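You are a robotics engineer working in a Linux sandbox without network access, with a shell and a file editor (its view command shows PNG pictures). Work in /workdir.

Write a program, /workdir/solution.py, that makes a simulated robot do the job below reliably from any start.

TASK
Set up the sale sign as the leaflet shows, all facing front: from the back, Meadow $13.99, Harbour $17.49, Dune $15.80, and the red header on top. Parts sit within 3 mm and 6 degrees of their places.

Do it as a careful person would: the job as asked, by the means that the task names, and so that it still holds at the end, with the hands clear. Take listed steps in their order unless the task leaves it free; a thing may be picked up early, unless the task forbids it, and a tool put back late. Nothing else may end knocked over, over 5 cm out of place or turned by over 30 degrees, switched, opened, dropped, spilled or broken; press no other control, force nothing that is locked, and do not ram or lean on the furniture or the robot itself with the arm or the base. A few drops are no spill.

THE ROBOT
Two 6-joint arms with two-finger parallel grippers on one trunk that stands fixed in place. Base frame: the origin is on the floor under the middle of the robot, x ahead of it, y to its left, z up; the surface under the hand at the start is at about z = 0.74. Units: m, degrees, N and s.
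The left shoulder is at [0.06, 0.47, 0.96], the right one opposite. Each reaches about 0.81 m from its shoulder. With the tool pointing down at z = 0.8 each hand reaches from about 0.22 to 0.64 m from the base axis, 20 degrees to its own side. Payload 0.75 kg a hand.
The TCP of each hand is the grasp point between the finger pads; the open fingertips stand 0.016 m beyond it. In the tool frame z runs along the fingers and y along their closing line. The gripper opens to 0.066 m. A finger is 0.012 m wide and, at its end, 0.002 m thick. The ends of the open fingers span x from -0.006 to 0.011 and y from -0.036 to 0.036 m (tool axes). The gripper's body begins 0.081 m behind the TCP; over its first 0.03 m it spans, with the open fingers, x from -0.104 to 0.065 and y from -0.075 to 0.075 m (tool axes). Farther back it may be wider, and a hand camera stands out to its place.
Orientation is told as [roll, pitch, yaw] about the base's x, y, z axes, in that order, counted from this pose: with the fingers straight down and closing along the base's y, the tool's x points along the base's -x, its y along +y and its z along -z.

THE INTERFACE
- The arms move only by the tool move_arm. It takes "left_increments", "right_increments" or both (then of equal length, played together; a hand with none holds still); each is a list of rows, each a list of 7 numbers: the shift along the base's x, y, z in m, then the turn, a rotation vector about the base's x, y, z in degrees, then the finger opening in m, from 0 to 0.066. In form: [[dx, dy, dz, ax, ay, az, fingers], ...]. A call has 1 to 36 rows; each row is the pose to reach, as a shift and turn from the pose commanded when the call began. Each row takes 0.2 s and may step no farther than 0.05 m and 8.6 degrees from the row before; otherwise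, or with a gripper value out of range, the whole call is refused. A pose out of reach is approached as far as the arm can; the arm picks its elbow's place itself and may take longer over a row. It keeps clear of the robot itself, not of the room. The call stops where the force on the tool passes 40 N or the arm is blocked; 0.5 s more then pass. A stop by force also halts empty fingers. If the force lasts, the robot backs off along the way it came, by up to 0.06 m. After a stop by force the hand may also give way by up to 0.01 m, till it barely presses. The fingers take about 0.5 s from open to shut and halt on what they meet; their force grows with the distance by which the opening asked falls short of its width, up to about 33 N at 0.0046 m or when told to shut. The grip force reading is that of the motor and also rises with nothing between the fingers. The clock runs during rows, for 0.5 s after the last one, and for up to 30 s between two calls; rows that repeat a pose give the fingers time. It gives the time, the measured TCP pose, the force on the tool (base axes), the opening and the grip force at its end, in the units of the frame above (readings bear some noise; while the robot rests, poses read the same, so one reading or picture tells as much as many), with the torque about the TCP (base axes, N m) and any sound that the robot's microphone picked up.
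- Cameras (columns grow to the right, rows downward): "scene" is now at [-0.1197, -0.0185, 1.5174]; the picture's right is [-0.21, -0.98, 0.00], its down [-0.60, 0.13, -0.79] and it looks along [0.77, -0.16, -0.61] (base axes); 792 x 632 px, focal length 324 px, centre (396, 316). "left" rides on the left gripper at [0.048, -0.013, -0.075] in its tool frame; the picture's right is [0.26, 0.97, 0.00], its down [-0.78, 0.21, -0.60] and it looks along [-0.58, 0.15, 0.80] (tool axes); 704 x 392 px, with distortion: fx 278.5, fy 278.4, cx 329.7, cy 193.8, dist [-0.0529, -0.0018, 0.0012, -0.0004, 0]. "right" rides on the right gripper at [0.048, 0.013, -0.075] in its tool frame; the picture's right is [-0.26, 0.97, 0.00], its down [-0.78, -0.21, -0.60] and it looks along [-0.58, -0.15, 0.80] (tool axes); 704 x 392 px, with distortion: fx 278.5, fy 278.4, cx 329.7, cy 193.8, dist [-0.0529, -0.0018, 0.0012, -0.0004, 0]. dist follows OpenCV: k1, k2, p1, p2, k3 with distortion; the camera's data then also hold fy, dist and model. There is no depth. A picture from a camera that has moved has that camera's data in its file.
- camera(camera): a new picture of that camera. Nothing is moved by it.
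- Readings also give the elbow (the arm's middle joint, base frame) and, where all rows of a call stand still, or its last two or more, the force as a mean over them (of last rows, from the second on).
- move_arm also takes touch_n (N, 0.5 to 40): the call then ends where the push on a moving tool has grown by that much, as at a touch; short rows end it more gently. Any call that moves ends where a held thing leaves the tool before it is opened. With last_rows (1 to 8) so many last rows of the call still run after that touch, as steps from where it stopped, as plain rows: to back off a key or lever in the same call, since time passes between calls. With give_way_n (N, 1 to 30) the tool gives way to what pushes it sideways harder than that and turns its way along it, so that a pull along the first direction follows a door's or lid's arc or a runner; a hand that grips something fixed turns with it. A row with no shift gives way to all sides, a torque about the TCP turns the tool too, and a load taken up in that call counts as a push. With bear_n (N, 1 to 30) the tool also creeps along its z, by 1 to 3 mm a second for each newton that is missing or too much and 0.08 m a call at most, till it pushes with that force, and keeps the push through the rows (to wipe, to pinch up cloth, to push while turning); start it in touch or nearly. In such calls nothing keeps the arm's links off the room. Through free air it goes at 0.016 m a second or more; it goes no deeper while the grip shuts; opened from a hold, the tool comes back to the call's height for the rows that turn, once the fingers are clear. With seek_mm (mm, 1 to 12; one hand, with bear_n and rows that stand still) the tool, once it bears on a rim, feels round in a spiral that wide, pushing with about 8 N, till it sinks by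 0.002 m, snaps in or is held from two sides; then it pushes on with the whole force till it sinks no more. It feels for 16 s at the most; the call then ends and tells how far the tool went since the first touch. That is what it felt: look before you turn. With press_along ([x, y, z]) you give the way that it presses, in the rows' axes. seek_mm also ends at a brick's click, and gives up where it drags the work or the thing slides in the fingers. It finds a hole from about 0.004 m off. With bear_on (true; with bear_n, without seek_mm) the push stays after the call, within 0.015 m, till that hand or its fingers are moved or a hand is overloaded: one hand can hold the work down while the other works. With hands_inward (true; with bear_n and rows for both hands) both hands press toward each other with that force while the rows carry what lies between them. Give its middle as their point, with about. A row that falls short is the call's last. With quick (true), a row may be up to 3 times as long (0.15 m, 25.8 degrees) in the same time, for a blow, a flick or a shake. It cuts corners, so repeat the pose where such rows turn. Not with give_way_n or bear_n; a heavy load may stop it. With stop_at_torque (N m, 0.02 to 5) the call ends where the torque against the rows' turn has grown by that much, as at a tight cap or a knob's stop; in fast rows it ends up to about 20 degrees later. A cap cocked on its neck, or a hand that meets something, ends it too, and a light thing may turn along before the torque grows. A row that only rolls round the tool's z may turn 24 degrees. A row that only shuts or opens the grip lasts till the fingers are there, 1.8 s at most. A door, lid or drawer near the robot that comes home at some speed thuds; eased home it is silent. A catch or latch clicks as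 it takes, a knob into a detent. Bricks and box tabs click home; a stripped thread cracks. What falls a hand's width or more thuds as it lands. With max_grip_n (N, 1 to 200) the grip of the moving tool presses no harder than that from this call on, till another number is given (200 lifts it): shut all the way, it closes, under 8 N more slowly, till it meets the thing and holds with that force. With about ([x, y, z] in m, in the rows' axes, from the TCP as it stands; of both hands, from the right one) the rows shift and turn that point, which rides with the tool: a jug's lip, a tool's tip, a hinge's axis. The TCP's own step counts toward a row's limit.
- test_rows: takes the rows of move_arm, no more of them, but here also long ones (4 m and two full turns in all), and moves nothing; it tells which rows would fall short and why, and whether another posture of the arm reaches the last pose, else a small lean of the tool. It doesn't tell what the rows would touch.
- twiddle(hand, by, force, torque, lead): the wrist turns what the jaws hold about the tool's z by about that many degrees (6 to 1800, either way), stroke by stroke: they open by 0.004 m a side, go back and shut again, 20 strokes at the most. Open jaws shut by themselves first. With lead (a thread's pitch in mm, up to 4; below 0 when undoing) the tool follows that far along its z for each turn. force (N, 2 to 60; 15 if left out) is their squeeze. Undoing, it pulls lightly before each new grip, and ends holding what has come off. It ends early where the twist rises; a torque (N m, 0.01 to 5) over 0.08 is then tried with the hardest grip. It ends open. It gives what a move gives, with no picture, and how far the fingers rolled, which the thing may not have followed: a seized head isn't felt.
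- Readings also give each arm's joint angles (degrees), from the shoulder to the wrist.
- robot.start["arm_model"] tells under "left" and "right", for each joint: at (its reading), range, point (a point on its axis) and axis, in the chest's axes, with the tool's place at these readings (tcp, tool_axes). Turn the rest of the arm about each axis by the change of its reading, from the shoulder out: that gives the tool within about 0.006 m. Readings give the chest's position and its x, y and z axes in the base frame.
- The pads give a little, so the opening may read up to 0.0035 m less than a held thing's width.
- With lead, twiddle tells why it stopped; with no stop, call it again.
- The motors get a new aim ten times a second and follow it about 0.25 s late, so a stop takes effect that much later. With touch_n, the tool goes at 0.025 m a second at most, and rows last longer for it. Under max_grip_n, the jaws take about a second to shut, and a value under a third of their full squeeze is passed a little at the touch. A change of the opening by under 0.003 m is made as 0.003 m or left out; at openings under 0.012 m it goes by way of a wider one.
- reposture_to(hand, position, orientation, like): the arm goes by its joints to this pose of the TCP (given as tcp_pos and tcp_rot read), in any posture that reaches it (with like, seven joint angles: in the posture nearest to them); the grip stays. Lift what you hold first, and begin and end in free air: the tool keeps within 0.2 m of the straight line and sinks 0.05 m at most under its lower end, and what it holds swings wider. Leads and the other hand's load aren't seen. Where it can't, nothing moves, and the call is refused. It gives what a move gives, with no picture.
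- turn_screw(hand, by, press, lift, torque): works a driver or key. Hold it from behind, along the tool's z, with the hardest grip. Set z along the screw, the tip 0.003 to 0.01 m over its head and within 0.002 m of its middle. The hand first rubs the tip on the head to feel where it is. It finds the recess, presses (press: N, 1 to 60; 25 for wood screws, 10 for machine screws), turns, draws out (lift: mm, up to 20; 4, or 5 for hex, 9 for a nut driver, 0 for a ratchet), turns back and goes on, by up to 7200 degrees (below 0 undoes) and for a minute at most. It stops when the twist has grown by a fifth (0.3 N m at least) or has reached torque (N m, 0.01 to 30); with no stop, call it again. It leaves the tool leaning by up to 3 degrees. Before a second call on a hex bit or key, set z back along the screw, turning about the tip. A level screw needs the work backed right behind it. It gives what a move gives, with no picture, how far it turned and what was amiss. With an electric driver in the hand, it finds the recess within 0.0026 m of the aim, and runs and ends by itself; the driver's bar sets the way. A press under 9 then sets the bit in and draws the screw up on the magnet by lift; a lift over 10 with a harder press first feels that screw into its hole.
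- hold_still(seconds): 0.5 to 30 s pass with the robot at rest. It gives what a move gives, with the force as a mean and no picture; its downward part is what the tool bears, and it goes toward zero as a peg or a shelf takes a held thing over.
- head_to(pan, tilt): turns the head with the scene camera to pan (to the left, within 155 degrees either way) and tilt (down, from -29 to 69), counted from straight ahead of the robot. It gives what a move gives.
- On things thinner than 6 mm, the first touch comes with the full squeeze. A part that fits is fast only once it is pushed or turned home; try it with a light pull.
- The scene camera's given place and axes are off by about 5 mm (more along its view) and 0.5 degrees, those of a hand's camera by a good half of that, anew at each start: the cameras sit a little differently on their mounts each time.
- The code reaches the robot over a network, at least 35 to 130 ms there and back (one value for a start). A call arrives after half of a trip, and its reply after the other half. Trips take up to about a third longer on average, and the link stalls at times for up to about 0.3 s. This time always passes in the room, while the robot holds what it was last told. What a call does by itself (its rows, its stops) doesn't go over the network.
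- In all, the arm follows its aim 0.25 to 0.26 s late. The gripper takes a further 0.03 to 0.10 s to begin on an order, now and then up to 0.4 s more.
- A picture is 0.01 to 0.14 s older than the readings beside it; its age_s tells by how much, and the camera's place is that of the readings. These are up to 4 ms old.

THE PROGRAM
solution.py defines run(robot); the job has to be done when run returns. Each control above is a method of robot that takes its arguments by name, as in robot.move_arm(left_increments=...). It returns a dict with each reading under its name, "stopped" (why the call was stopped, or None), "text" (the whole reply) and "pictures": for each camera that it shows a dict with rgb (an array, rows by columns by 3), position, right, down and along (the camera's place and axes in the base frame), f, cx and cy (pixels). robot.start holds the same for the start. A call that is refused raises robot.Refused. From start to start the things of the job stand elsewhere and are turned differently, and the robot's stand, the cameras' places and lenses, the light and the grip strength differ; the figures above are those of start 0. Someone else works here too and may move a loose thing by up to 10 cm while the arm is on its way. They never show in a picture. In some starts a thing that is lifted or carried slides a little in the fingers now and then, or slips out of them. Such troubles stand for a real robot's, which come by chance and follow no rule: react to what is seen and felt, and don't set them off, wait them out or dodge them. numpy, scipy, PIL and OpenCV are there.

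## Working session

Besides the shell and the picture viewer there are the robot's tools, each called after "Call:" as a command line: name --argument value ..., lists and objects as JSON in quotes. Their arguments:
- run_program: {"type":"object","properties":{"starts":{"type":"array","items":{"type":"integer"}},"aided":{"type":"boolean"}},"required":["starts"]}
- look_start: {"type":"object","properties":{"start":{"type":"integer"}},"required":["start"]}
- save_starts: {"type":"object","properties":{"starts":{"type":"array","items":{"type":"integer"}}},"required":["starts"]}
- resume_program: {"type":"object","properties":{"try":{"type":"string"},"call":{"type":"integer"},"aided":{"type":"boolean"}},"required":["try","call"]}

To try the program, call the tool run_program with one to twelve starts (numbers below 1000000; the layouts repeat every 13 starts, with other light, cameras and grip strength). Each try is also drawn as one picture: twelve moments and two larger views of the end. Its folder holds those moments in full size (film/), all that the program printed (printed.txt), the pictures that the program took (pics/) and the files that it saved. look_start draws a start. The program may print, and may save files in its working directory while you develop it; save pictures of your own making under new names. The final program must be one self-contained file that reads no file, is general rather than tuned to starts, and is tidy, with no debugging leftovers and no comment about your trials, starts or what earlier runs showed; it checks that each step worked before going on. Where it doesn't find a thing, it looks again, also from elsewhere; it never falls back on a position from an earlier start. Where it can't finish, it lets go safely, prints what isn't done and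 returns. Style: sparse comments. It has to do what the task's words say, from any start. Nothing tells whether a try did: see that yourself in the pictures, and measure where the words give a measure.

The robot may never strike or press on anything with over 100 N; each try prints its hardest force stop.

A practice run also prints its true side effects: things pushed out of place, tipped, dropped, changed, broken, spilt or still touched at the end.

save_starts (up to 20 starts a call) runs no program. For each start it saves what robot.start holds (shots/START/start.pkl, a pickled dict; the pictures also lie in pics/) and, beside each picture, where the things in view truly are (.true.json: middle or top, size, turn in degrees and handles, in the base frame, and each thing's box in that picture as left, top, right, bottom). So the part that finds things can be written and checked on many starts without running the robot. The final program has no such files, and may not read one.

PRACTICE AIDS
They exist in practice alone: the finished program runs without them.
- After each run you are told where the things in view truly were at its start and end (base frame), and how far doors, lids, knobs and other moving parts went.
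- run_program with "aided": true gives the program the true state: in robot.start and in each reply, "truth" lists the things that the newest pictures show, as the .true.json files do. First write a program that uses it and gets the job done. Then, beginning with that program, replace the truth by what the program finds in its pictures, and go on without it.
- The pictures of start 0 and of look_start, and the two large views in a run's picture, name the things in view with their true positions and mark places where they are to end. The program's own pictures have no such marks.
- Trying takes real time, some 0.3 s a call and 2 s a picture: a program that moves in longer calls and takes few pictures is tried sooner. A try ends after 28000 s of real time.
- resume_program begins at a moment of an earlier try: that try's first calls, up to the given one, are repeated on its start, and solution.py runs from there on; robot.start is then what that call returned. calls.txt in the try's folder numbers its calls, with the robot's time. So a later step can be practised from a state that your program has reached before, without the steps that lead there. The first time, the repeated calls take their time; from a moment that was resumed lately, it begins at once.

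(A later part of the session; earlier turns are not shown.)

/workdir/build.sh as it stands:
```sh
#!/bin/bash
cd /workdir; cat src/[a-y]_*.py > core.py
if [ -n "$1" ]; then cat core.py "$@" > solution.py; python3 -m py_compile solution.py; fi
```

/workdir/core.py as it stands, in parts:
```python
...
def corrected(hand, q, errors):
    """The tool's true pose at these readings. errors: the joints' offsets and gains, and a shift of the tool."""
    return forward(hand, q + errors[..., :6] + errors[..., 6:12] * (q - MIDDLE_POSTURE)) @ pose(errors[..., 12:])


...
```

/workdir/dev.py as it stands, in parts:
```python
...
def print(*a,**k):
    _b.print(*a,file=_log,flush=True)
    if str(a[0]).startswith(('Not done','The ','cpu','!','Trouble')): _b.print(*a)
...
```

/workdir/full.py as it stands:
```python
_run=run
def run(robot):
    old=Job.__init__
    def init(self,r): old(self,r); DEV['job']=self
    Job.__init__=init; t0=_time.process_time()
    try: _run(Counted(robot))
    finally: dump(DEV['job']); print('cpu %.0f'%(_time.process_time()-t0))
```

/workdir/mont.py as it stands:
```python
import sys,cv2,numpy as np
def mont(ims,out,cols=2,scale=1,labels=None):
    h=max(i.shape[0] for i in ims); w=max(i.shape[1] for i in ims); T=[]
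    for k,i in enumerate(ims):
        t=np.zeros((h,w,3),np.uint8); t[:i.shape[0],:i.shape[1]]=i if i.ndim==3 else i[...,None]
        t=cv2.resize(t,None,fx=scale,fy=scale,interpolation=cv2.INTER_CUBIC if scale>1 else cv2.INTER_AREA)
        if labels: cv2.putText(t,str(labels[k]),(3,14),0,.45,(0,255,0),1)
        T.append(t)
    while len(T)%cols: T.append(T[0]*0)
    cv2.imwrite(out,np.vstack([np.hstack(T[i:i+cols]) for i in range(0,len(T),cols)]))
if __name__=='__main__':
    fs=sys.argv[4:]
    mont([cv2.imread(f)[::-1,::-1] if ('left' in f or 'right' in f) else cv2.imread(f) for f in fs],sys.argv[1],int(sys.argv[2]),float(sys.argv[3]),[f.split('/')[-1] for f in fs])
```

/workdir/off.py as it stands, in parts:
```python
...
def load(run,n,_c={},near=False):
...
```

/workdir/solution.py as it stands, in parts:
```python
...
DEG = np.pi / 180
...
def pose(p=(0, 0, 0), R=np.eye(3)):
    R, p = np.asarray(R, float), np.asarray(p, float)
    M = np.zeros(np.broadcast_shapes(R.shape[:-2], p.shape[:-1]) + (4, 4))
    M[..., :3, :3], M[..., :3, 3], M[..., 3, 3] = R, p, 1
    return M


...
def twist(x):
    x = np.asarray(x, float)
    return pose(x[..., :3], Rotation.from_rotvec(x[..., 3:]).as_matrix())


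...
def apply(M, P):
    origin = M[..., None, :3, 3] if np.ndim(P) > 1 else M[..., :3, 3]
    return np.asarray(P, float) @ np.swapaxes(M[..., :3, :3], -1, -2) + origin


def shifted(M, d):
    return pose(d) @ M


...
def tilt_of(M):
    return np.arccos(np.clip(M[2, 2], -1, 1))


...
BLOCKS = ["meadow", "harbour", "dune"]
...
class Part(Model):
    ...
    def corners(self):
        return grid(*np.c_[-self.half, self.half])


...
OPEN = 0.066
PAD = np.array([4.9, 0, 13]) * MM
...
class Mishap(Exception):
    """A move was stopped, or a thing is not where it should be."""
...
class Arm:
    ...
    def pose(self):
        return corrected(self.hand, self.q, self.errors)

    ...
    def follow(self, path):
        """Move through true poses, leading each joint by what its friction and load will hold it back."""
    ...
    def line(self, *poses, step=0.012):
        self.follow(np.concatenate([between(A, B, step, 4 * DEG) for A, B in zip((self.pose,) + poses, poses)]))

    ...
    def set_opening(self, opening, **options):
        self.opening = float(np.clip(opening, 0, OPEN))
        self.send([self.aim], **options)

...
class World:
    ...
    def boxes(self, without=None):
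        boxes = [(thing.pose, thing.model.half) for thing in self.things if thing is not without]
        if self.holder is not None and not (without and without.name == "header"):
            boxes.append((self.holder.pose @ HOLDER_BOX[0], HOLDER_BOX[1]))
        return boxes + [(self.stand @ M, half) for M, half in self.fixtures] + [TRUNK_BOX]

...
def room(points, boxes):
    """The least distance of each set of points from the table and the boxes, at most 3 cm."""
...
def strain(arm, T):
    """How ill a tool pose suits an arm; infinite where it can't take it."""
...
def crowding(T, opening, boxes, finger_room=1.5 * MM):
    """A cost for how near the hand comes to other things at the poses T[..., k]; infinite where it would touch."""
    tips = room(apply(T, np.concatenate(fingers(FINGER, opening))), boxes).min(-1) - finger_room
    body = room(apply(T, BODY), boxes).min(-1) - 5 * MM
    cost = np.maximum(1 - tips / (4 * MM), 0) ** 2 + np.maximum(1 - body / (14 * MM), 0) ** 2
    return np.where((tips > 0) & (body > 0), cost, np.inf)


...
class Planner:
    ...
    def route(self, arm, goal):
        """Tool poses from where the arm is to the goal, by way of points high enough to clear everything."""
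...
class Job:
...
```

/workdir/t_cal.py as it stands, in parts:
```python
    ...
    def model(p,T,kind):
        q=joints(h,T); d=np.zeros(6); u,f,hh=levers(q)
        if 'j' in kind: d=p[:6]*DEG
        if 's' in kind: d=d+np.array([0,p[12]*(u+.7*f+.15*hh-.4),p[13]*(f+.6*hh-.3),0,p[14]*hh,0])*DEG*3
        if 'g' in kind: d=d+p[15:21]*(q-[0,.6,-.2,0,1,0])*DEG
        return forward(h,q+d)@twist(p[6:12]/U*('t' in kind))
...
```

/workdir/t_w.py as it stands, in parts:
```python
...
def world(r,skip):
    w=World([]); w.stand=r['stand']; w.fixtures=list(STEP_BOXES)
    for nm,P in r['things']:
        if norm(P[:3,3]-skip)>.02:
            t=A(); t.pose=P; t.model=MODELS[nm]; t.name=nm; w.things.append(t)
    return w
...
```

```bash
cd /workdir && cp core_032.py solution.py && cat > st_blk.py <<'E'

_rng=np.random.default_rng(int(_time.time())); _todo={'meadow','harbour','dune'}
def _drop(self,arm,thing,how):
    print('! drop',thing.name,how,(apply(arm.pose,PAD)*1e3).round(),'c%d'%DEV['calls'])
    arm.set_opening(OPEN); self.robot.hold_still(seconds=1); arm.set_opening(0); raise Mishap('dropped')
_lift=Job.lift
def _l(self,arm,thing):
    _lift(self,arm,thing)
    if thing.name in _todo:
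        _todo.remove(thing.name)
        if _rng.random()<.35: DEV['midway']=True; return
        for _ in range(400):
            T=arm.pose@pose(PAD)@twist(np.r_[0,0,0,_rng.normal(size=3)*.6])@pose(-PAD); T=shifted(T,np.r_[_rng.normal(size=2)*.012,_rng.uniform(0,.015)])
            if np.isfinite(strain(arm,T)) and tilt_of(T@thing.in_tool)>38*DEG and np.isfinite(crowding(T[None,None],OPEN,self.world.boxes(thing),.01)[0]) and room(apply(T@thing.in_tool,thing.model.corners()),self.world.boxes(thing))>.012: break
        else: DEV['midway']=True; return
        arm.line(T); _drop(self,arm,thing,'lift')
Job.lift=_l
_travel=Job.travel
def _t(self,arm,goal):
    if arm.held and DEV.pop('midway',False):
        path=self.plan.route(arm,goal); arm.follow(path[:max(2,int(len(path)*_rng.uniform(.2,1)))]); _drop(self,arm,arm.held,'midway')
    _travel(self,arm,goal)
Job.travel=_t
_init=Job.__init__
def _i(self,r):
    _init(self,r); self.seats=self.pockets=[s for s in self.pockets if s.name in BLOCKS]
Job.__init__=_i
_adv=Job.advance
Job.advance=lambda self,seat: True if seat is self.slot else _adv(self,seat)
_run2=run
def run(robot):
    _run2(robot); raise RuntimeError('end of test')
E
./build.sh dev.py full.py st_blk.py
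```

```text
(no output)
```

Call:
run_program --starts '[65,66,67,68,69,71,72,74]'

```text
start 65: the program crashed; ended at 403 s after 212 calls; force stops 0; side effects: none; picture: runs/040_start65/film.png
truly, at the start (base frame, m): dune style block middle [0.421, -0.331, 0.754], turned -61.0 degrees; harbour style block middle [0.571, -0.4, 0.754], turned -98.0 degrees; meadow style block middle [0.609, -0.319, 0.754], turned -92.0 degrees; number one cube middle [0.552, 0.139, 0.754], turned -109.0 degrees; number five cube middle [0.699, 0.145, 0.754], turned -67.0 degrees; number eight cube middle [0.639, 0.069, 0.754], turned -117.0 degrees; number zero cube middle [0.504, -0.292, 0.754], turned -84.0 degrees; number one cube middle [0.497, -0.465, 0.754], turned -65.0 degrees; number seven cube middle [0.545, 0.079, 0.754], turned -82.0 degrees; number four cube middle [0.638, 0.156, 0.754], turned -106.0 degrees; number nine cube middle [0.387, 0.057, 0.754], turned -120.0 degrees; number one cube middle [0.415, 0.232, 0.754], turned -61.0 degrees; number three cube middle [0.615, 0.296, 0.754], turned -89.0 degrees; number nine cube middle [0.48, 0.073, 0.754], turned -124.0 degrees; number nine cube middle [0.545, 0.296, 0.754], turned -120.0 degrees; sale header middle [0.677, -0.387, 0.781], turned -95.0 degrees
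truly, at the end (base frame, m): dune style block middle [0.504, -0.027, 0.767], turned -90.0 degrees; harbour style block middle [0.57, -0.026, 0.779], turned -90.0 degrees; meadow style block middle [0.635, -0.027, 0.791], turned -89.0 degrees; number one cube middle [0.552, 0.139, 0.754], turned -109.0 degrees; number five cube middle [0.699, 0.145, 0.754], turned -67.0 degrees; number eight cube middle [0.639, 0.069, 0.754], turned -117.0 degrees; number zero cube middle [0.504, -0.292, 0.754], turned -84.0 degrees; number one cube middle [0.497, -0.465, 0.754], turned -65.0 degrees; number seven cube middle [0.545, 0.079, 0.754], turned -82.0 degrees; number four cube middle [0.638, 0.156, 0.754], turned -106.0 degrees; number nine cube middle [0.387, 0.057, 0.754], turned -120.0 degrees; number one cube middle [0.415, 0.232, 0.754], turned -61.0 degrees; number three cube middle [0.615, 0.296, 0.754], turned -89.0 degrees; number nine cube middle [0.48, 0.073, 0.754], turned -124.0 degrees; number nine cube middle [0.545, 0.296, 0.754], turned -120.0 degrees; sale header middle [0.677, -0.387, 0.781], turned -95.0 degrees
! drop meadow lift [ 612. -339.  810.] c73
Trouble: dropped.
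Trouble: the meadow has left the fingers.
! drop harbour midway [ 552. -118.  824.] c141
Trouble: dropped.
Trouble: the harbour has left the fingers.
! drop dune lift [ 399. -343.  795.] c176
Trouble: dropped.
Trouble: the dune has left the fingers.
The sign is set up.
cpu 44
Traceback (most recent call last):
  File "solution.py", line 2254, in run
    _run2(robot); raise RuntimeError('end of test')
                  ^^^^^^^^^^^^^^^^^^^^^^^^^^^^^^^^^
RuntimeError: end of test

start 66: the program crashed; ended at 326 s after 174 calls; force stops 0; side effects: none; picture: runs/040_start66/film.png
truly, at the start (base frame, m): dune style block middle [0.434, -0.341, 0.754], turned -97.0 degrees; harbour style block middle [0.577, -0.417, 0.754], turned -101.0 degrees; meadow style block middle [0.597, -0.342, 0.754], turned -91.0 degrees; number one cube middle [0.659, 0.16, 0.754], turned -103.0 degrees; number five cube middle [0.675, 0.096, 0.754], turned -70.0 degrees; number eight cube middle [0.609, 0.051, 0.754], turned -92.0 degrees; number zero cube middle [0.545, -0.273, 0.754], turned -66.0 degrees; number one cube middle [0.353, -0.384, 0.754], turned -104.0 degrees; number seven cube middle [0.415, -0.033, 0.754], turned -97.0 degrees; number four cube middle [0.562, 0.144, 0.754], turned -96.0 degrees; number nine cube middle [0.426, 0.025, 0.754], turned -125.0 degrees; number one cube middle [0.444, 0.267, 0.754], turned -126.0 degrees; number three cube middle [0.601, 0.254, 0.754], turned -126.0 degrees; number nine cube middle [0.425, 0.177, 0.754], turned -62.0 degrees; number nine cube middle [0.664, 0.307, 0.754], turned -97.0 degrees; sale header middle [0.696, -0.377, 0.781], turned -58.0 degrees
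truly, at the end (base frame, m): dune style block middle [0.504, -0.027, 0.767], turned -90.0 degrees; harbour style block middle [0.569, -0.026, 0.779], turned -90.0 degrees; meadow style block middle [0.636, -0.027, 0.791], turned -90.0 degrees; number one cube middle [0.659, 0.16, 0.754], turned -103.0 degrees; number five cube middle [0.675, 0.096, 0.754], turned -70.0 degrees; number eight cube middle [0.609, 0.051, 0.754], turned -92.0 degrees; number zero cube middle [0.545, -0.273, 0.754], turned -66.0 degrees; number one cube middle [0.353, -0.384, 0.754], turned -104.0 degrees; number seven cube middle [0.415, -0.033, 0.754], turned -97.0 degrees; number four cube middle [0.562, 0.144, 0.754], turned -96.0 degrees; number nine cube middle [0.426, 0.025, 0.754], turned -125.0 degrees; number one cube middle [0.444, 0.267, 0.754], turned -126.0 degrees; number three cube middle [0.601, 0.254, 0.754], turned -126.0 degrees; number nine cube middle [0.425, 0.177, 0.754], turned -62.0 degrees; number nine cube middle [0.664, 0.307, 0.754], turned -97.0 degrees; sale header middle [0.696, -0.377, 0.781], turned -58.0 degrees
Trouble: the right arm can't go that way.
! drop harbour lift [ 603. -432.  794.] c108
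Trouble: dropped.
Trouble: the harbour has left the fingers.
! drop dune lift [ 436. -366.  794.] c140
Trouble: dropped.
Trouble: the dune has left the fingers.
The sign is set up.
cpu 32
Traceback (most recent call last):
  File "solution.py", line 2254, in run
    _run2(robot); raise RuntimeError('end of test')
                  ^^^^^^^^^^^^^^^^^^^^^^^^^^^^^^^^^
RuntimeError: end of test

start 67: the program crashed; ended at 793 s after 446 calls; force stops 0; side effects: none; picture: runs/040_start67/film.png
truly, at the start (base frame, m): dune style block middle [0.377, -0.024, 0.754], turned -65.0 degrees; harbour style block middle [0.579, -0.249, 0.754], turned -81.0 degrees; meadow style block middle [0.594, -0.107, 0.754], turned -79.0 degrees; number one cube middle [0.526, 0.357, 0.754], turned -95.0 degrees; number five cube middle [0.659, 0.404, 0.754], turned -86.0 degrees; number eight cube middle [0.613, 0.266, 0.754], turned -75.0 degrees; number zero cube middle [0.519, -0.117, 0.754], turned -61.0 degrees; number one cube middle [0.379, -0.095, 0.754], turned -115.0 degrees; number seven cube middle [0.547, 0.311, 0.754], turned -102.0 degrees; number four cube middle [0.664, 0.306, 0.754], turned -91.0 degrees; number nine cube middle [0.452, 0.256, 0.754], turned -74.0 degrees; number one cube middle [0.559, 0.517, 0.754], turned -100.0 degrees; number three cube middle [0.719, 0.385, 0.754], turned -92.0 degrees; number nine cube middle [0.427, 0.389, 0.754], turned -85.0 degrees; number nine cube middle [0.476, 0.452, 0.754], turned -105.0 degrees; sale header middle [0.667, -0.182, 0.781], turned -97.0 degrees
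truly, at the end (base frame, m): dune style block middle [0.504, 0.174, 0.767], turned -91.0 degrees; harbour style block middle [0.57, 0.174, 0.779], turned -90.0 degrees; meadow style block middle [0.636, 0.173, 0.791], turned -90.0 degrees; number one cube middle [0.526, 0.357, 0.754], turned -95.0 degrees; number five cube middle [0.659, 0.404, 0.754], turned -86.0 degrees; number eight cube middle [0.613, 0.266, 0.754], turned -75.0 degrees; number zero cube middle [0.519, -0.117, 0.754], turned -61.0 degrees; number one cube middle [0.379, -0.095, 0.754], turned -115.0 degrees; number seven cube middle [0.547, 0.311, 0.754], turned -102.0 degrees; number four cube middle [0.664, 0.306, 0.754], turned -91.0 degrees; number nine cube middle [0.452, 0.256, 0.754], turned -74.0 degrees; number one cube middle [0.559, 0.517, 0.754], turned -100.0 degrees; number three cube middle [0.719, 0.385, 0.754], turned -92.0 degrees; number nine cube middle [0.427, 0.389, 0.754], turned -85.0 degrees; number nine cube middle [0.476, 0.452, 0.754], turned -105.0 degrees; sale header middle [0.667, -0.182, 0.781], turned -97.0 degrees
! drop meadow lift [600. -76. 802.] c54
Trouble: dropped.
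Trouble: the meadow has left the fingers.
Trouble: the meadow is not gripped well, or is stuck.
! drop harbour midway [366. -56. 825.] c121
Trouble: dropped.
Trouble: the harbour has left the fingers.
Trouble: the dune is not where it was, or can't be reached.
! drop dune midway [471.  -8. 823.] c160
Trouble: dropped.
Trouble: the dune has left the fingers.
Trouble: the dune is not gripped well, or is stuck.
Trouble: the dune is not gripped well, or is stuck.
Trouble: the dune is not gripped well, or is stuck.
Trouble: the dune is not gripped well, or is stuck.
Trouble: the dune is not gripped well, or is stuck.
Trouble: the dune is not gripped well, or is stuck.
Trouble: the dune is not gripped well, or is stuck.
Trouble: the dune is not gripped well, or is stuck.
Trouble: the dune is not gripped well, or is stuck.
Trouble: the dune is not gripped well, or is stuck.
Trouble: the dune is not gripped well, or is stuck.
Trouble: the dune is not gripped well, or is stuck.
Trouble: the dune is not gripped well, or is stuck.
Trouble: the dune is not gripped well, or is stuck.
Trouble: the dune is not gripped well, or is stuck.
Trouble: the dune is not gripped well, or is stuck.
The sign is set up.
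cpu 102
Traceback (most recent call last):
  File "solution.py", line 2254, in run
    _run2(robot); raise RuntimeError('end of test')
                  ^^^^^^^^^^^^^^^^^^^^^^^^^^^^^^^^^
RuntimeError: end of test

start 68: the program crashed; ended at 552 s after 281 calls; force stops 0; side effects: none; picture: runs/040_start68/film.png
truly, at the start (base frame, m): dune style block middle [0.483, -0.293, 0.754], turned -125.0 degrees; harbour style block middle [0.542, -0.42, 0.754], turned -72.0 degrees; meadow style block middle [0.608, -0.289, 0.754], turned -92.0 degrees; number one cube middle [0.418, 0.044, 0.754], turned -70.0 degrees; number five cube middle [0.665, 0.224, 0.754], turned -66.0 degrees; number eight cube middle [0.69, 0.093, 0.754], turned -46.0 degrees; number zero cube middle [0.418, -0.288, 0.754], turned -86.0 degrees; number one cube middle [0.394, -0.354, 0.754], turned -71.0 degrees; number seven cube middle [0.604, 0.069, 0.754], turned -103.0 degrees; number four cube middle [0.533, 0.104, 0.754], turned -84.0 degrees; number nine cube middle [0.534, 0.05, 0.754], turned -97.0 degrees; number one cube middle [0.408, 0.255, 0.754], turned -118.0 degrees; number three cube middle [0.599, 0.312, 0.754], turned -107.0 degrees; number nine cube middle [0.417, 0.157, 0.754], turned -83.0 degrees; number nine cube middle [0.593, 0.162, 0.754], turned -100.0 degrees; sale header middle [0.675, -0.393, 0.781], turned -97.0 degrees
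truly, at the end (base frame, m): dune style block middle [0.504, -0.026, 0.767], turned -90.0 degrees; harbour style block middle [0.57, -0.026, 0.779], turned -90.0 degrees; meadow style block middle [0.636, -0.027, 0.791], turned -90.0 degrees; number one cube middle [0.418, 0.044, 0.754], turned -70.0 degrees; number five cube middle [0.665, 0.224, 0.754], turned -66.0 degrees; number eight cube middle [0.69, 0.093, 0.754], turned -46.0 degrees; number zero cube middle [0.418, -0.288, 0.754], turned -86.0 degrees; number one cube middle [0.394, -0.354, 0.754], turned -71.0 degrees; number seven cube middle [0.604, 0.069, 0.754], turned -103.0 degrees; number four cube middle [0.533, 0.104, 0.754], turned -84.0 degrees; number nine cube middle [0.534, 0.05, 0.754], turned -97.0 degrees; number one cube middle [0.408, 0.255, 0.754], turned -118.0 degrees; number three cube middle [0.599, 0.312, 0.754], turned -107.0 degrees; number nine cube middle [0.417, 0.157, 0.754], turned -83.0 degrees; number nine cube middle [0.593, 0.162, 0.754], turned -100.0 degrees; sale header middle [0.675, -0.393, 0.781], turned -97.0 degrees
! drop meadow lift [ 611. -270.  807.] c70
Trouble: dropped.
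Trouble: the meadow has left the fingers.
Trouble: stopped in row 6 (right hand): the held thing left the tool; the commanded pose is now the measured one.
Trouble: the meadow has left the fingers.
Trouble: stopped in row 6 (right hand): the held thing left the tool; the commanded pose is now the measured one.
Trouble: the harbour has left the fingers.
Trouble: the right arm can't go that way.
! drop dune lift [ 476. -293.  809.] c216
Trouble: dropped.
Trouble: the dune has left the fingers.
The sign is set up.
cpu 65
Traceback (most recent call last):
  File "solution.py", line 2254, in run
    _run2(robot); raise RuntimeError('end of test')
                  ^^^^^^^^^^^^^^^^^^^^^^^^^^^^^^^^^
RuntimeError: end of test

start 69: the program crashed; ended at 602 s after 298 calls; force stops 0; side effects: none; picture: runs/040_start69/film.png
truly, at the start (base frame, m): dune style block middle [0.349, -0.208, 0.754], turned -67.0 degrees; harbour style block middle [0.563, -0.459, 0.754], turned -86.0 degrees; meadow style block middle [0.608, -0.313, 0.754], turned -83.0 degrees; number one cube middle [0.411, 0.021, 0.754], turned -131.0 degrees; number five cube middle [0.659, 0.154, 0.754], turned -98.0 degrees; number eight cube middle [0.662, 0.096, 0.754], turned -70.0 degrees; number zero cube middle [0.533, -0.274, 0.754], turned -82.0 degrees; number one cube middle [0.386, -0.361, 0.754], turned -122.0 degrees; number seven cube middle [0.545, 0.123, 0.754], turned -100.0 degrees; number four cube middle [0.565, 0.054, 0.754], turned -108.0 degrees; number nine cube middle [0.487, 0.086, 0.754], turned -82.0 degrees; number one cube middle [0.369, 0.172, 0.754], turned -110.0 degrees; number three cube middle [0.479, 0.287, 0.754], turned -58.0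 degrees; number nine cube middle [0.405, 0.121, 0.754], turned -120.0 degrees; number nine cube middle [0.638, 0.307, 0.754], turned -74.0 degrees; sale header middle [0.676, -0.389, 0.781], turned -101.0 degrees
truly, at the end (base frame, m): dune style block middle [0.504, -0.025, 0.767], turned -90.0 degrees; harbour style block middle [0.57, -0.026, 0.779], turned -90.0 degrees; meadow style block middle [0.636, -0.026, 0.791], turned -89.0 degrees; number one cube middle [0.411, 0.021, 0.754], turned -131.0 degrees; number five cube middle [0.659, 0.154, 0.754], turned -98.0 degrees; number eight cube middle [0.662, 0.096, 0.754], turned -70.0 degrees; number zero cube middle [0.533, -0.274, 0.754], turned -82.0 degrees; number one cube middle [0.386, -0.361, 0.754], turned -122.0 degrees; number seven cube middle [0.545, 0.123, 0.754], turned -100.0 degrees; number four cube middle [0.565, 0.054, 0.754], turned -108.0 degrees; number nine cube middle [0.487, 0.086, 0.754], turned -82.0 degrees; number one cube middle [0.369, 0.172, 0.754], turned -110.0 degrees; number three cube middle [0.479, 0.287, 0.754], turned -58.0 degrees; number nine cube middle [0.405, 0.121, 0.754], turned -120.0 degrees; number nine cube middle [0.638, 0.307, 0.754], turned -74.0 degrees; sale header middle [0.676, -0.389, 0.781], turned -101.0 degrees
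! drop meadow midway [620. -33. 834.] c59
Trouble: dropped.
Trouble: the meadow has left the fingers.
! drop harbour lift [ 550. -475.  807.] c182
Trouble: dropped.
Trouble: the harbour has left the fingers.
! drop dune lift [ 348. -197.  806.] c231
Trouble: dropped.
Trouble: the dune has left the fingers.
Trouble: stopped in row 24 (right hand): the held thing left the tool; the commanded pose is now the measured one.
Trouble: the dune has left the fingers.
The sign is set up.
cpu 67
Traceback (most recent call last):
  File "solution.py", line 2254, in run
    _run2(robot); raise RuntimeError('end of test')
                  ^^^^^^^^^^^^^^^^^^^^^^^^^^^^^^^^^
RuntimeError: end of test

start 71: the program crashed; ended at 511 s after 274 calls; force stops 0; side effects: none; picture: runs/040_start71/film.png
truly, at the start (base frame, m): dune style block middle [0.42, -0.262, 0.754], turned -78.0 degrees; harbour style block middle [0.491, -0.322, 0.754], turned -105.0 degrees; meadow style block middle [0.589, -0.315, 0.754], turned -95.0 degrees; number one cube middle [0.432, 0.082, 0.754], turned -105.0 degrees; number five cube middle [0.699, 0.128, 0.754], turned -66.0 degrees; number eight cube middle [0.652, 0.072, 0.754], turned -95.0 degrees; number zero cube middle [0.545, -0.344, 0.754], turned -96.0 degrees; number one cube middle [0.523, -0.455, 0.754], turned -129.0 degrees; number seven cube middle [0.607, 0.084, 0.754], turned -99.0 degrees; number four cube middle [0.544, 0.118, 0.754], turned -78.0 degrees; number nine cube middle [0.439, 0.007, 0.754], turned -90.0 degrees; number one cube middle [0.399, 0.141, 0.754], turned -51.0 degrees; number three cube middle [0.682, 0.184, 0.754], turned -119.0 degrees; number nine cube middle [0.374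, 0.087, 0.754], turned -85.0 degrees; number nine cube middle [0.497, 0.186, 0.754], turned -92.0 degrees; sale header middle [0.676, -0.393, 0.781], turned -89.0 degrees
truly, at the end (base frame, m): dune style block middle [0.503, -0.027, 0.767], turned -90.0 degrees; harbour style block middle [0.57, -0.026, 0.779], turned -90.0 degrees; meadow style block middle [0.636, -0.026, 0.791], turned -89.0 degrees; number one cube middle [0.432, 0.082, 0.754], turned -105.0 degrees; number five cube middle [0.699, 0.128, 0.754], turned -66.0 degrees; number eight cube middle [0.652, 0.072, 0.754], turned -95.0 degrees; number zero cube middle [0.541, -0.343, 0.754], turned -90.0 degrees; number one cube middle [0.523, -0.455, 0.754], turned -129.0 degrees; number seven cube middle [0.607, 0.084, 0.754], turned -99.0 degrees; number four cube middle [0.544, 0.118, 0.754], turned -78.0 degrees; number nine cube middle [0.439, 0.007, 0.754], turned -90.0 degrees; number one cube middle [0.399, 0.141, 0.754], turned -51.0 degrees; number three cube middle [0.682, 0.184, 0.754], turned -119.0 degrees; number nine cube middle [0.374, 0.087, 0.754], turned -85.0 degrees; number nine cube middle [0.497, 0.186, 0.754], turned -92.0 degrees; sale header middle [0.676, -0.393, 0.781], turned -89.0 degrees
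! drop meadow lift [ 596. -329.  809.] c106
Trouble: dropped.
Trouble: the meadow has left the fingers.
! drop harbour midway [574. -84. 831.] c178
Trouble: dropped.
Trouble: the harbour has left the fingers.
! drop dune lift [ 411. -271.  799.] c211
Trouble: dropped.
Trouble: the dune has left the fingers.
The sign is set up.
cpu 59
Traceback (most recent call last):
  File "solution.py", line 2254, in run
    _run2(robot); raise RuntimeError('end of test')
                  ^^^^^^^^^^^^^^^^^^^^^^^^^^^^^^^^^
RuntimeError: end of test

start 72: the program crashed; ended at 652 s after 340 calls; force stops 0; side effects: none; picture: runs/040_start72/film.png
truly, at the start (base frame, m): dune style block middle [0.443, -0.303, 0.754], turned -92.0 degrees; harbour style block middle [0.529, -0.423, 0.754], turned -98.0 degrees; meadow style block middle [0.602, -0.361, 0.754], turned -77.0 degrees; number one cube middle [0.413, 0.063, 0.754], turned -109.0 degrees; number five cube middle [0.674, 0.238, 0.754], turned -51.0 degrees; number eight cube middle [0.67, 0.094, 0.754], turned -76.0 degrees; number zero cube middle [0.536, -0.324, 0.754], turned -105.0 degrees; number one cube middle [0.428, -0.409, 0.754], turned -103.0 degrees; number seven cube middle [0.543, 0.059, 0.754], turned -103.0 degrees; number four cube middle [0.654, 0.172, 0.754], turned -96.0 degrees; number nine cube middle [0.562, 0.145, 0.754], turned -118.0 degrees; number one cube middle [0.565, 0.312, 0.754], turned -80.0 degrees; number three cube middle [0.617, 0.308, 0.754], turned -80.0 degrees; number nine cube middle [0.459, 0.219, 0.754], turned -83.0 degrees; number nine cube middle [0.594, 0.213, 0.754], turned -87.0 degrees; sale header middle [0.701, -0.373, 0.781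], turned -84.0 degrees
truly, at the end (base frame, m): dune style block middle [0.503, -0.027, 0.767], turned -90.0 degrees; harbour style block middle [0.57, -0.026, 0.779], turned -90.0 degrees; meadow style block middle [0.636, -0.026, 0.791], turned -89.0 degrees; number one cube middle [0.418, 0.066, 0.754], turned -109.0 degrees; number five cube middle [0.674, 0.238, 0.754], turned -51.0 degrees; number eight cube middle [0.67, 0.094, 0.754], turned -76.0 degrees; number zero cube middle [0.536, -0.324, 0.754], turned -105.0 degrees; number one cube middle [0.428, -0.409, 0.754], turned -103.0 degrees; number seven cube middle [0.543, 0.059, 0.754], turned -103.0 degrees; number four cube middle [0.654, 0.172, 0.754], turned -96.0 degrees; number nine cube middle [0.562, 0.145, 0.754], turned -118.0 degrees; number one cube middle [0.565, 0.312, 0.754], turned -80.0 degrees; number three cube middle [0.617, 0.308, 0.754], turned -80.0 degrees; number nine cube middle [0.459, 0.219, 0.754], turned -83.0 degrees; number nine cube middle [0.594, 0.213, 0.754], turned -87.0 degrees; sale header middle [0.701, -0.373, 0.781], turned -84.0 degrees
! drop meadow lift [ 600. -379.  808.] c56
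Trouble: dropped.
Trouble: the meadow has left the fingers.
! drop harbour midway [ 558. -163.  822.] c118
Trouble: dropped.
Trouble: the harbour has left the fingers.
Trouble: stopped in row 6 (right hand): the held thing left the tool; the commanded pose is now the measured one.
Trouble: the harbour has left the fingers.
! drop dune lift [ 429. -310.  795.] c161
Trouble: dropped.
Trouble: the dune has left the fingers.
Trouble: the dune is not gripped well, or is stuck.
Trouble: the dune is not gripped well, or is stuck.
Trouble: the dune is not gripped well, or is stuck.
Trouble: the dune is not gripped well, or is stuck.
Trouble: the dune is not gripped well, or is stuck.
Trouble: the dune is not gripped well, or is stuck.
The sign is set up.
cpu 80
Traceback (most recent call last):
  File "solution.py", line 2254, in run
    _run2(robot); raise RuntimeError('end of test')
                  ^^^^^^^^^^^^^^^^^^^^^^^^^^^^^^^^^
RuntimeError: end of test

start 74: the program crashed; ended at 479 s after 243 calls; force stops 0; side effects: none; picture: runs/040_start74/film.png
truly, at the start (base frame, m): dune style block middle [0.357, -0.251, 0.754], turned -86.0 degrees; harbour style block middle [0.421, -0.391, 0.754], turned -99.0 degrees; meadow style block middle [0.603, -0.345, 0.754], turned -100.0 degrees; number one cube middle [0.427, 0.106, 0.754], turned -76.0 degrees; number five cube middle [0.727, 0.206, 0.754], turned -79.0 degrees; number eight cube middle [0.622, 0.091, 0.754], turned -95.0 degrees; number zero cube middle [0.478, -0.337, 0.754], turned -73.0 degrees; number one cube middle [0.61, -0.437, 0.754], turned -63.0 degrees; number seven cube middle [0.561, 0.051, 0.754], turned -94.0 degrees; number four cube middle [0.574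, 0.113, 0.754], turned -95.0 degrees; number nine cube middle [0.37, -0.021, 0.754], turned -85.0 degrees; number one cube middle [0.35, 0.214, 0.754], turned -71.0 degrees; number three cube middle [0.632, 0.291, 0.754], turned -78.0 degrees; number nine cube middle [0.481, 0.238, 0.754], turned -116.0 degrees; number nine cube middle [0.574, 0.285, 0.754], turned -63.0 degrees; sale header middle [0.672, -0.369, 0.781], turned -94.0 degrees
truly, at the end (base frame, m): dune style block middle [0.504, -0.026, 0.767], turned -90.0 degrees; harbour style block middle [0.569, -0.026, 0.779], turned -90.0 degrees; meadow style block middle [0.635, -0.026, 0.791], turned -89.0 degrees; number one cube middle [0.427, 0.106, 0.754], turned -76.0 degrees; number five cube middle [0.727, 0.206, 0.754], turned -79.0 degrees; number eight cube middle [0.622, 0.091, 0.754], turned -95.0 degrees; number zero cube middle [0.478, -0.337, 0.754], turned -73.0 degrees; number one cube middle [0.61, -0.437, 0.754], turned -63.0 degrees; number seven cube middle [0.561, 0.051, 0.754], turned -94.0 degrees; number four cube middle [0.574, 0.113, 0.754], turned -95.0 degrees; number nine cube middle [0.37, -0.021, 0.754], turned -85.0 degrees; number one cube middle [0.35, 0.214, 0.754], turned -71.0 degrees; number three cube middle [0.632, 0.291, 0.754], turned -78.0 degrees; number nine cube middle [0.481, 0.238, 0.754], turned -116.0 degrees; number nine cube middle [0.574, 0.285, 0.754], turned -63.0 degrees; sale header middle [0.672, -0.369, 0.781], turned -94.0 degrees
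! drop meadow lift [ 574. -371.  798.] c80
Trouble: dropped.
Trouble: the meadow has left the fingers.
! drop harbour lift [ 438. -416.  806.] c157
Trouble: dropped.
Trouble: the harbour has left the fingers.
! drop dune lift [ 354. -262.  793.] c211
Trouble: dropped.
Trouble: the dune has left the fingers.
The sign is set up.
cpu 50
Traceback (most recent call last):
  File "solution.py", line 2254, in run
    _run2(robot); raise RuntimeError('end of test')
                  ^^^^^^^^^^^^^^^^^^^^^^^^^^^^^^^^^
RuntimeError: end of test
```

```bash
cd /workdir && cp core_032.py solution.py; python3 sm.py 040 | grep -v -E "dropped|has left|slip" | cut -c1-420
```

```text
040_start65 ................ |meab@62 T..!!.T..s..T..s..T..I...d. |harm@130 T..I!!.T..I...d. |dunf@166 T.x!!.T..I..xd. ?V.V.V.
     ! drop meadow lift [ 612. -339.  810.] c73
     ! drop harbour midway [ 552. -118.  824.] c141
     ! drop dune lift [ 399. -343.  795.] c176
040_start66 ................. |meab@64 T..!s..T..I...d. |harm@99 T..!!.T..I...d. |dunf@132 T..!!.T..I...d. ?V.V.V.
     TEXT ["right hand out of reach, approached as far as the arm can: row 3 (row 3: the arm can't take that pose from this posture; short by 0.004 m and 5
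     Trouble: the right arm can't go that way.
     ! drop harbour lift [ 603. -432.  794.] c108
     ! drop dune lift [ 436. -366.  794.] c140
040_start67 ............. |meab@46 T..!!.T.!T...s..T..I...d. |harm@108 T..s!!.T..I...d. |dunf@150 T.!T..I!!..T.!T..!T..!T..!T..!T..!T..! ?V.V. |meab@264  |harm@264  |dunf@264 T..!T..!T..!T..!T..!T..!T..!T..!T..!T...s.. ?V.V. |meab@402  |harm@402  |dunf@402 T..s..T..I.....d. ?V.V.V.
     ! drop meadow lift [600. -76. 802.] c54
     Trouble: the meadow is not gripped well, or is stuck.
     ! drop harbour midway [366. -56. 825.] c121
     Trouble: the dune is not where it was, or can't be reached.
040_start68 ................. |meab@60 T..!!.T..s..T..s..T.!!.T..I...d. |harm@141 T.!!.T..!s..T..s..T..I...d. |dunf@207 T..!!.T..s..T..s..T..I...d. ?V.V.V.
     ! drop meadow lift [ 611. -270.  807.] c70
     Trouble: stopped in row 6 (right hand): the held thing left the tool; the commanded pose is now the measured o
     Trouble: stopped in row 6 (right hand): the held thing left the tool; the commanded pose is now the measured o
040_start69 ............. |meab@48 T..I!!....................T..s..T..s..T..I...d. |harm@171 T..!!.T..s..T..I...d. |dunf@223 T.x!!.T..s!!.T...s..T..I...d. ?V.V.V.
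     ! drop meadow midway [620. -33. 834.] c59
     ! drop harbour lift [ 550. -475.  807.] c182
     ! drop dune lift [ 348. -197.  806.] c231
040_start71 ............................. |meab@96 T..!!.T..s..T..s..T..I...d. |harm@168 T..I!!.T..I...d. |dunf@203 T..!!..T..s..T..s..T..I...d. ?V.V.V.
     ! drop meadow lift [ 596. -329.  809.] c106
     ! drop harbour midway [574. -84. 831.] c178
     ! drop dune lift [ 411. -271.  799.] c211
040_start72 ............ |meab@46 T..!!.T..s..T..s..T..I...d. |harm@109 T..I!!.T.!!.T..I...d. |dunf@152 T..!!.T..s..T...s..T.!T..!T..!T..!T..!T..! ?V.V. |meab@292  |harm@292  |dunf@292 T..s..T..I...d. ?V.V.V.
     ! drop meadow lift [ 600. -379.  808.] c56
     ! drop harbour midway [ 558. -163.  822.] c118
     Trouble: stopped in row 6 (right hand): the held thing left the tool; the commanded pose is now the measured o
040_start74 ................... |meab@68 T..!!.T..s..T..s..T..s..T..I...d. |harm@149 T..!!.T..s..T..I...d. |dunf@201 T..!!.T..I...d. ?V.V.V.
     ! drop meadow lift [ 574. -371.  798.] c80
     ! drop harbour lift [ 438. -416.  806.] c157
```

```bash
cd /workdir && grep -n -A16 "drop dune" runs/040_start67/log.txt | cut -c1-150; echo; grep -n -A36 "drop dune" runs/040_start72/log.txt | tail -22| cut -c1-150; grep -B4 -A3 "TEXT" runs/040_start66/log.txt runs/040_start68/log.txt -h | cut -c1-250
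```

```text
67:! drop dune midway [471.  -8. 823.] c160
68-Trouble: dropped.
69-Trouble: the dune has left the fingers.
70-L40 c166 l S0.96/1171 [hea 0] lean-9.1 pitch0.6 z782
71-L41 c168 l [1 dun?[0.90.40.]0.2]
72-  -- reach c168
73-L42 c170 l [1 0 dun?[0.90.40.]0.9]
74-Trouble: the dune is not gripped well, or is stuck.
75-  -- reach c180
76-L43 c183 l [1 dun?[0.90.50.]0.5]
77-L44 c185 l [1 0 dun?[0.90.5-0.]0.5]
78-Trouble: the dune is not gripped well, or is stuck.
79-  -- reach c195
80-L45 c197 l [1 0 dun?[0.90.5-0.]1.0]
81-L46 c199 l [1 0 dun?[0.90.5-0.]0.5]
82-Trouble: the dune is not gripped well, or is stuck.
83-  -- reach c208

84-L50 c194 r Hdun 0.90/0.73 G[-0.7 -0.1 -0.6] y-177.4 r1.2 t50.1 gap54.9 [1 2]
85-L51 c199 r [1 dun?[-0.50.8-0.]0.4]
86-  -- reach c199
87-L52 c203 l [1 dun?[-0.50.8-0.]0.5]
88-Trouble: the dune is not gripped well, or is stuck.
89-  -- reach c211
90-L53 c214 l S0.77/651 [1 7 dun?[-0.50.80.]0.8]
91-L54 c216 l [1 2 dun?[-0.50.80.]0.9]
92-Trouble: the dune is not gripped well, or is stuck.
93-  -- reach c226
94-L55 c228 l [1 2 dun?[-0.50.80.]0.9]
95-L56 c230 l S0.76/687 [1 7 dun?[-0.50.90.]0.8]
96-Trouble: the dune is not gripped well, or is stuck.
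97-  -- reach c241
98-L57 c244 l [dun?[-0.50.80.]1.0]
99-L58 c246 l [dun?[-0.50.80.]1.1]
100-Trouble: the dune is not gripped well, or is stuck.
101-  -- reach c256
102-L59 c259 l S0.72/697 [1 7 dun?[-0.50.80.]0.8]
103-L60 c261 l S0.75/660 [1 7 dun?[-0.50.90.]0.8]
104-Trouble: the dune is not gripped well, or is stuck.
105-  -- reach c270
===== meadow in the back row c64
  -- reach c64
L17 c68 r S0.86/277 [hea mea har] lean0.4 pitch-0.2 z780
L18 c73 r S0.89/140 Hmea 0.73/0.88 G[-5.9  0.1  4.5] y0.5 r0.0 t46.3 gap54.8 [hea har] lean0.2 pitch-0.1 z780
    TEXT ["right hand out of reach, approached as far as the arm can: row 3 (row 3: the arm can't take that pose from this posture; short by 0.004 m and 5.0 degrees)"]
Trouble: the right arm can't go that way.
  -- set_down c75
L19 c77 r Hmea 0.90/1.00 G[-5.9  0.1  4.3] y0.1 r-0.2 t47.7 gap54.8 [2 9]
--
L37 c152 r [hea dun har?[-1.0.3-0.]0.0] lean1.0 pitch-0.1 z782
  -- reach c152
L38 c154 r [hea har?[-1.0.20.]0.5] lean0.8 pitch0.2 z780
L39 c161 r Hhar 0.88/0.95 G[7.4 0.  3.4] y-0.5 r0.7 t-41.2 gap55.0 [hea] lean0.8 pitch0.1 z780
    TEXT ['right hand out of reach, approached as far as the arm can: row 5 (row 5: joint 6 at its end (1 is at the shoulder); short by 0.003 m and 7.0 degrees)']
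Trouble: the right arm can't go that way.
  -- set_down c163
L40 c166 r Hhar 0.86/0.88 G[ 7.6 -0.2  4. ] y-0.8 r0.8 t-42.2 gap55.0 [hea 0 dun 1] lean0.3 pitch0.4 z781
```

```bash
cd /workdir && python3 mont.py v/a.jpg 2 1 runs/040_start67/L041.jpg runs/040_start67/L042.jpg runs/040_start67/L044.jpg runs/040_start72/L052.jpg runs/040_start72/L054.jpg runs/040_start72/L058.jpg; python3 - <<'E'
from off import *
for run,ns in (('040_start67',(42,44,46)),('040_start72',(52,54,58))):
    D=pickle.load(open(f'runs/{run}/dev.pkl','rb'))
    for n in ns:
        r=D['pics'][n]; M=[P for nm,P in r['things'] if nm=='dune'][0]; T=corrected(r['hand'],r['q'],r['errors'])
        print(run,n,r['hand'],'M',M[:3,3]*1e3,'axes x',M[:3,0],'y',M[:3,1],'| tool z',T[:3,2],'y',T[:3,1],'gap',r['gap'],'q',r['q']/DEG)
for run,k in (('040_start66',None),):
    D=pickle.load(open(f'runs/{run}/dev.pkl','rb'))
    r=D['pics'][18]; print(r['q']/DEG)
E
sed -n 178,196p runs/040_start67/calls.txt | tr '\n' ';'
```

```text
040_start67 42 left M [372.61 -32.05 753.38] axes x [-0.  0. -1.] y [-0.44  0.9   0.  ] | tool z [-0.51 -0.53 -0.68] y [ 0.72 -0.7   0.  ] gap 0.0659 q [-39.28  61.6  -43.75 -50.5   80.86 102.21]
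040_start67 44 left M [375.35 -34.76 753.55] axes x [-0.  0. -1.] y [-0.45  0.89  0.  ] | tool z [-0.4  -0.43 -0.81] y [-0.73  0.68 -0.  ] gap 0.0659 q [-42.39  57.78 -41.77 -39.3   76.84 -84.18]
040_start67 46 left M [375.57 -34.26 753.31] axes x [-0.  0. -1.] y [-0.46  0.89  0.  ] | tool z [-0.4  -0.43 -0.81] y [-0.74  0.67  0.  ] gap 0.0659 q [-42.31  57.42 -40.86 -39.29  76.38 -84.03]
040_start72 52 left M [376.04  -5.29 754.78] axes x [-0. -0. -1.] y [-0.84 -0.54  0.  ] | tool z [ 0.13 -0.57 -0.81] y [-0.98 -0.22 -0.  ] gap 0.066 q [ -49.86   31.91   11.27  -46.58   21.7  -111.73]
040_start72 54 left M [369.96   5.17 753.6 ] axes x [-0.  0. -1.] y [-0.84 -0.55  0.  ] | tool z [ 0.49 -0.55 -0.67] y [ 0.74  0.67 -0.  ] gap 0.066 q [ -62.11   30.04   23.53  141.55   14.72 -151.53]
040_start72 58 left M [361.55  -1.93 753.5 ] axes x [-0.  0. -1.] y [-0.84 -0.54  0.  ] | tool z [ 0.15 -0.65 -0.75] y [-0.98 -0.21 -0.01] gap 0.066 q [-48.87  31.67  16.97 -78.57  19.47 -78.82]
[  15.97   33.2    18.42 -115.83   15.94  133.63]
178 340.9 s move_arm;179 341.9 s move_arm;180 343.8 s move_arm;181 353.2 s move_arm;182 354.7 s move_arm;183 354.8 s camera;184 357.5 s move_arm;185 357.5 s camera;186 359.3 s move_arm;187 360.5 s move_arm;188 361.5 s move_arm;189 363.0 s move_arm;190 364.5 s move_arm;191 366.3 s move_arm;192 367.1 s move_arm;193 368.8 s move_arm;194 369.6 s move_arm;195 371.8 s move_arm;196 374.7 s move_arm;
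```

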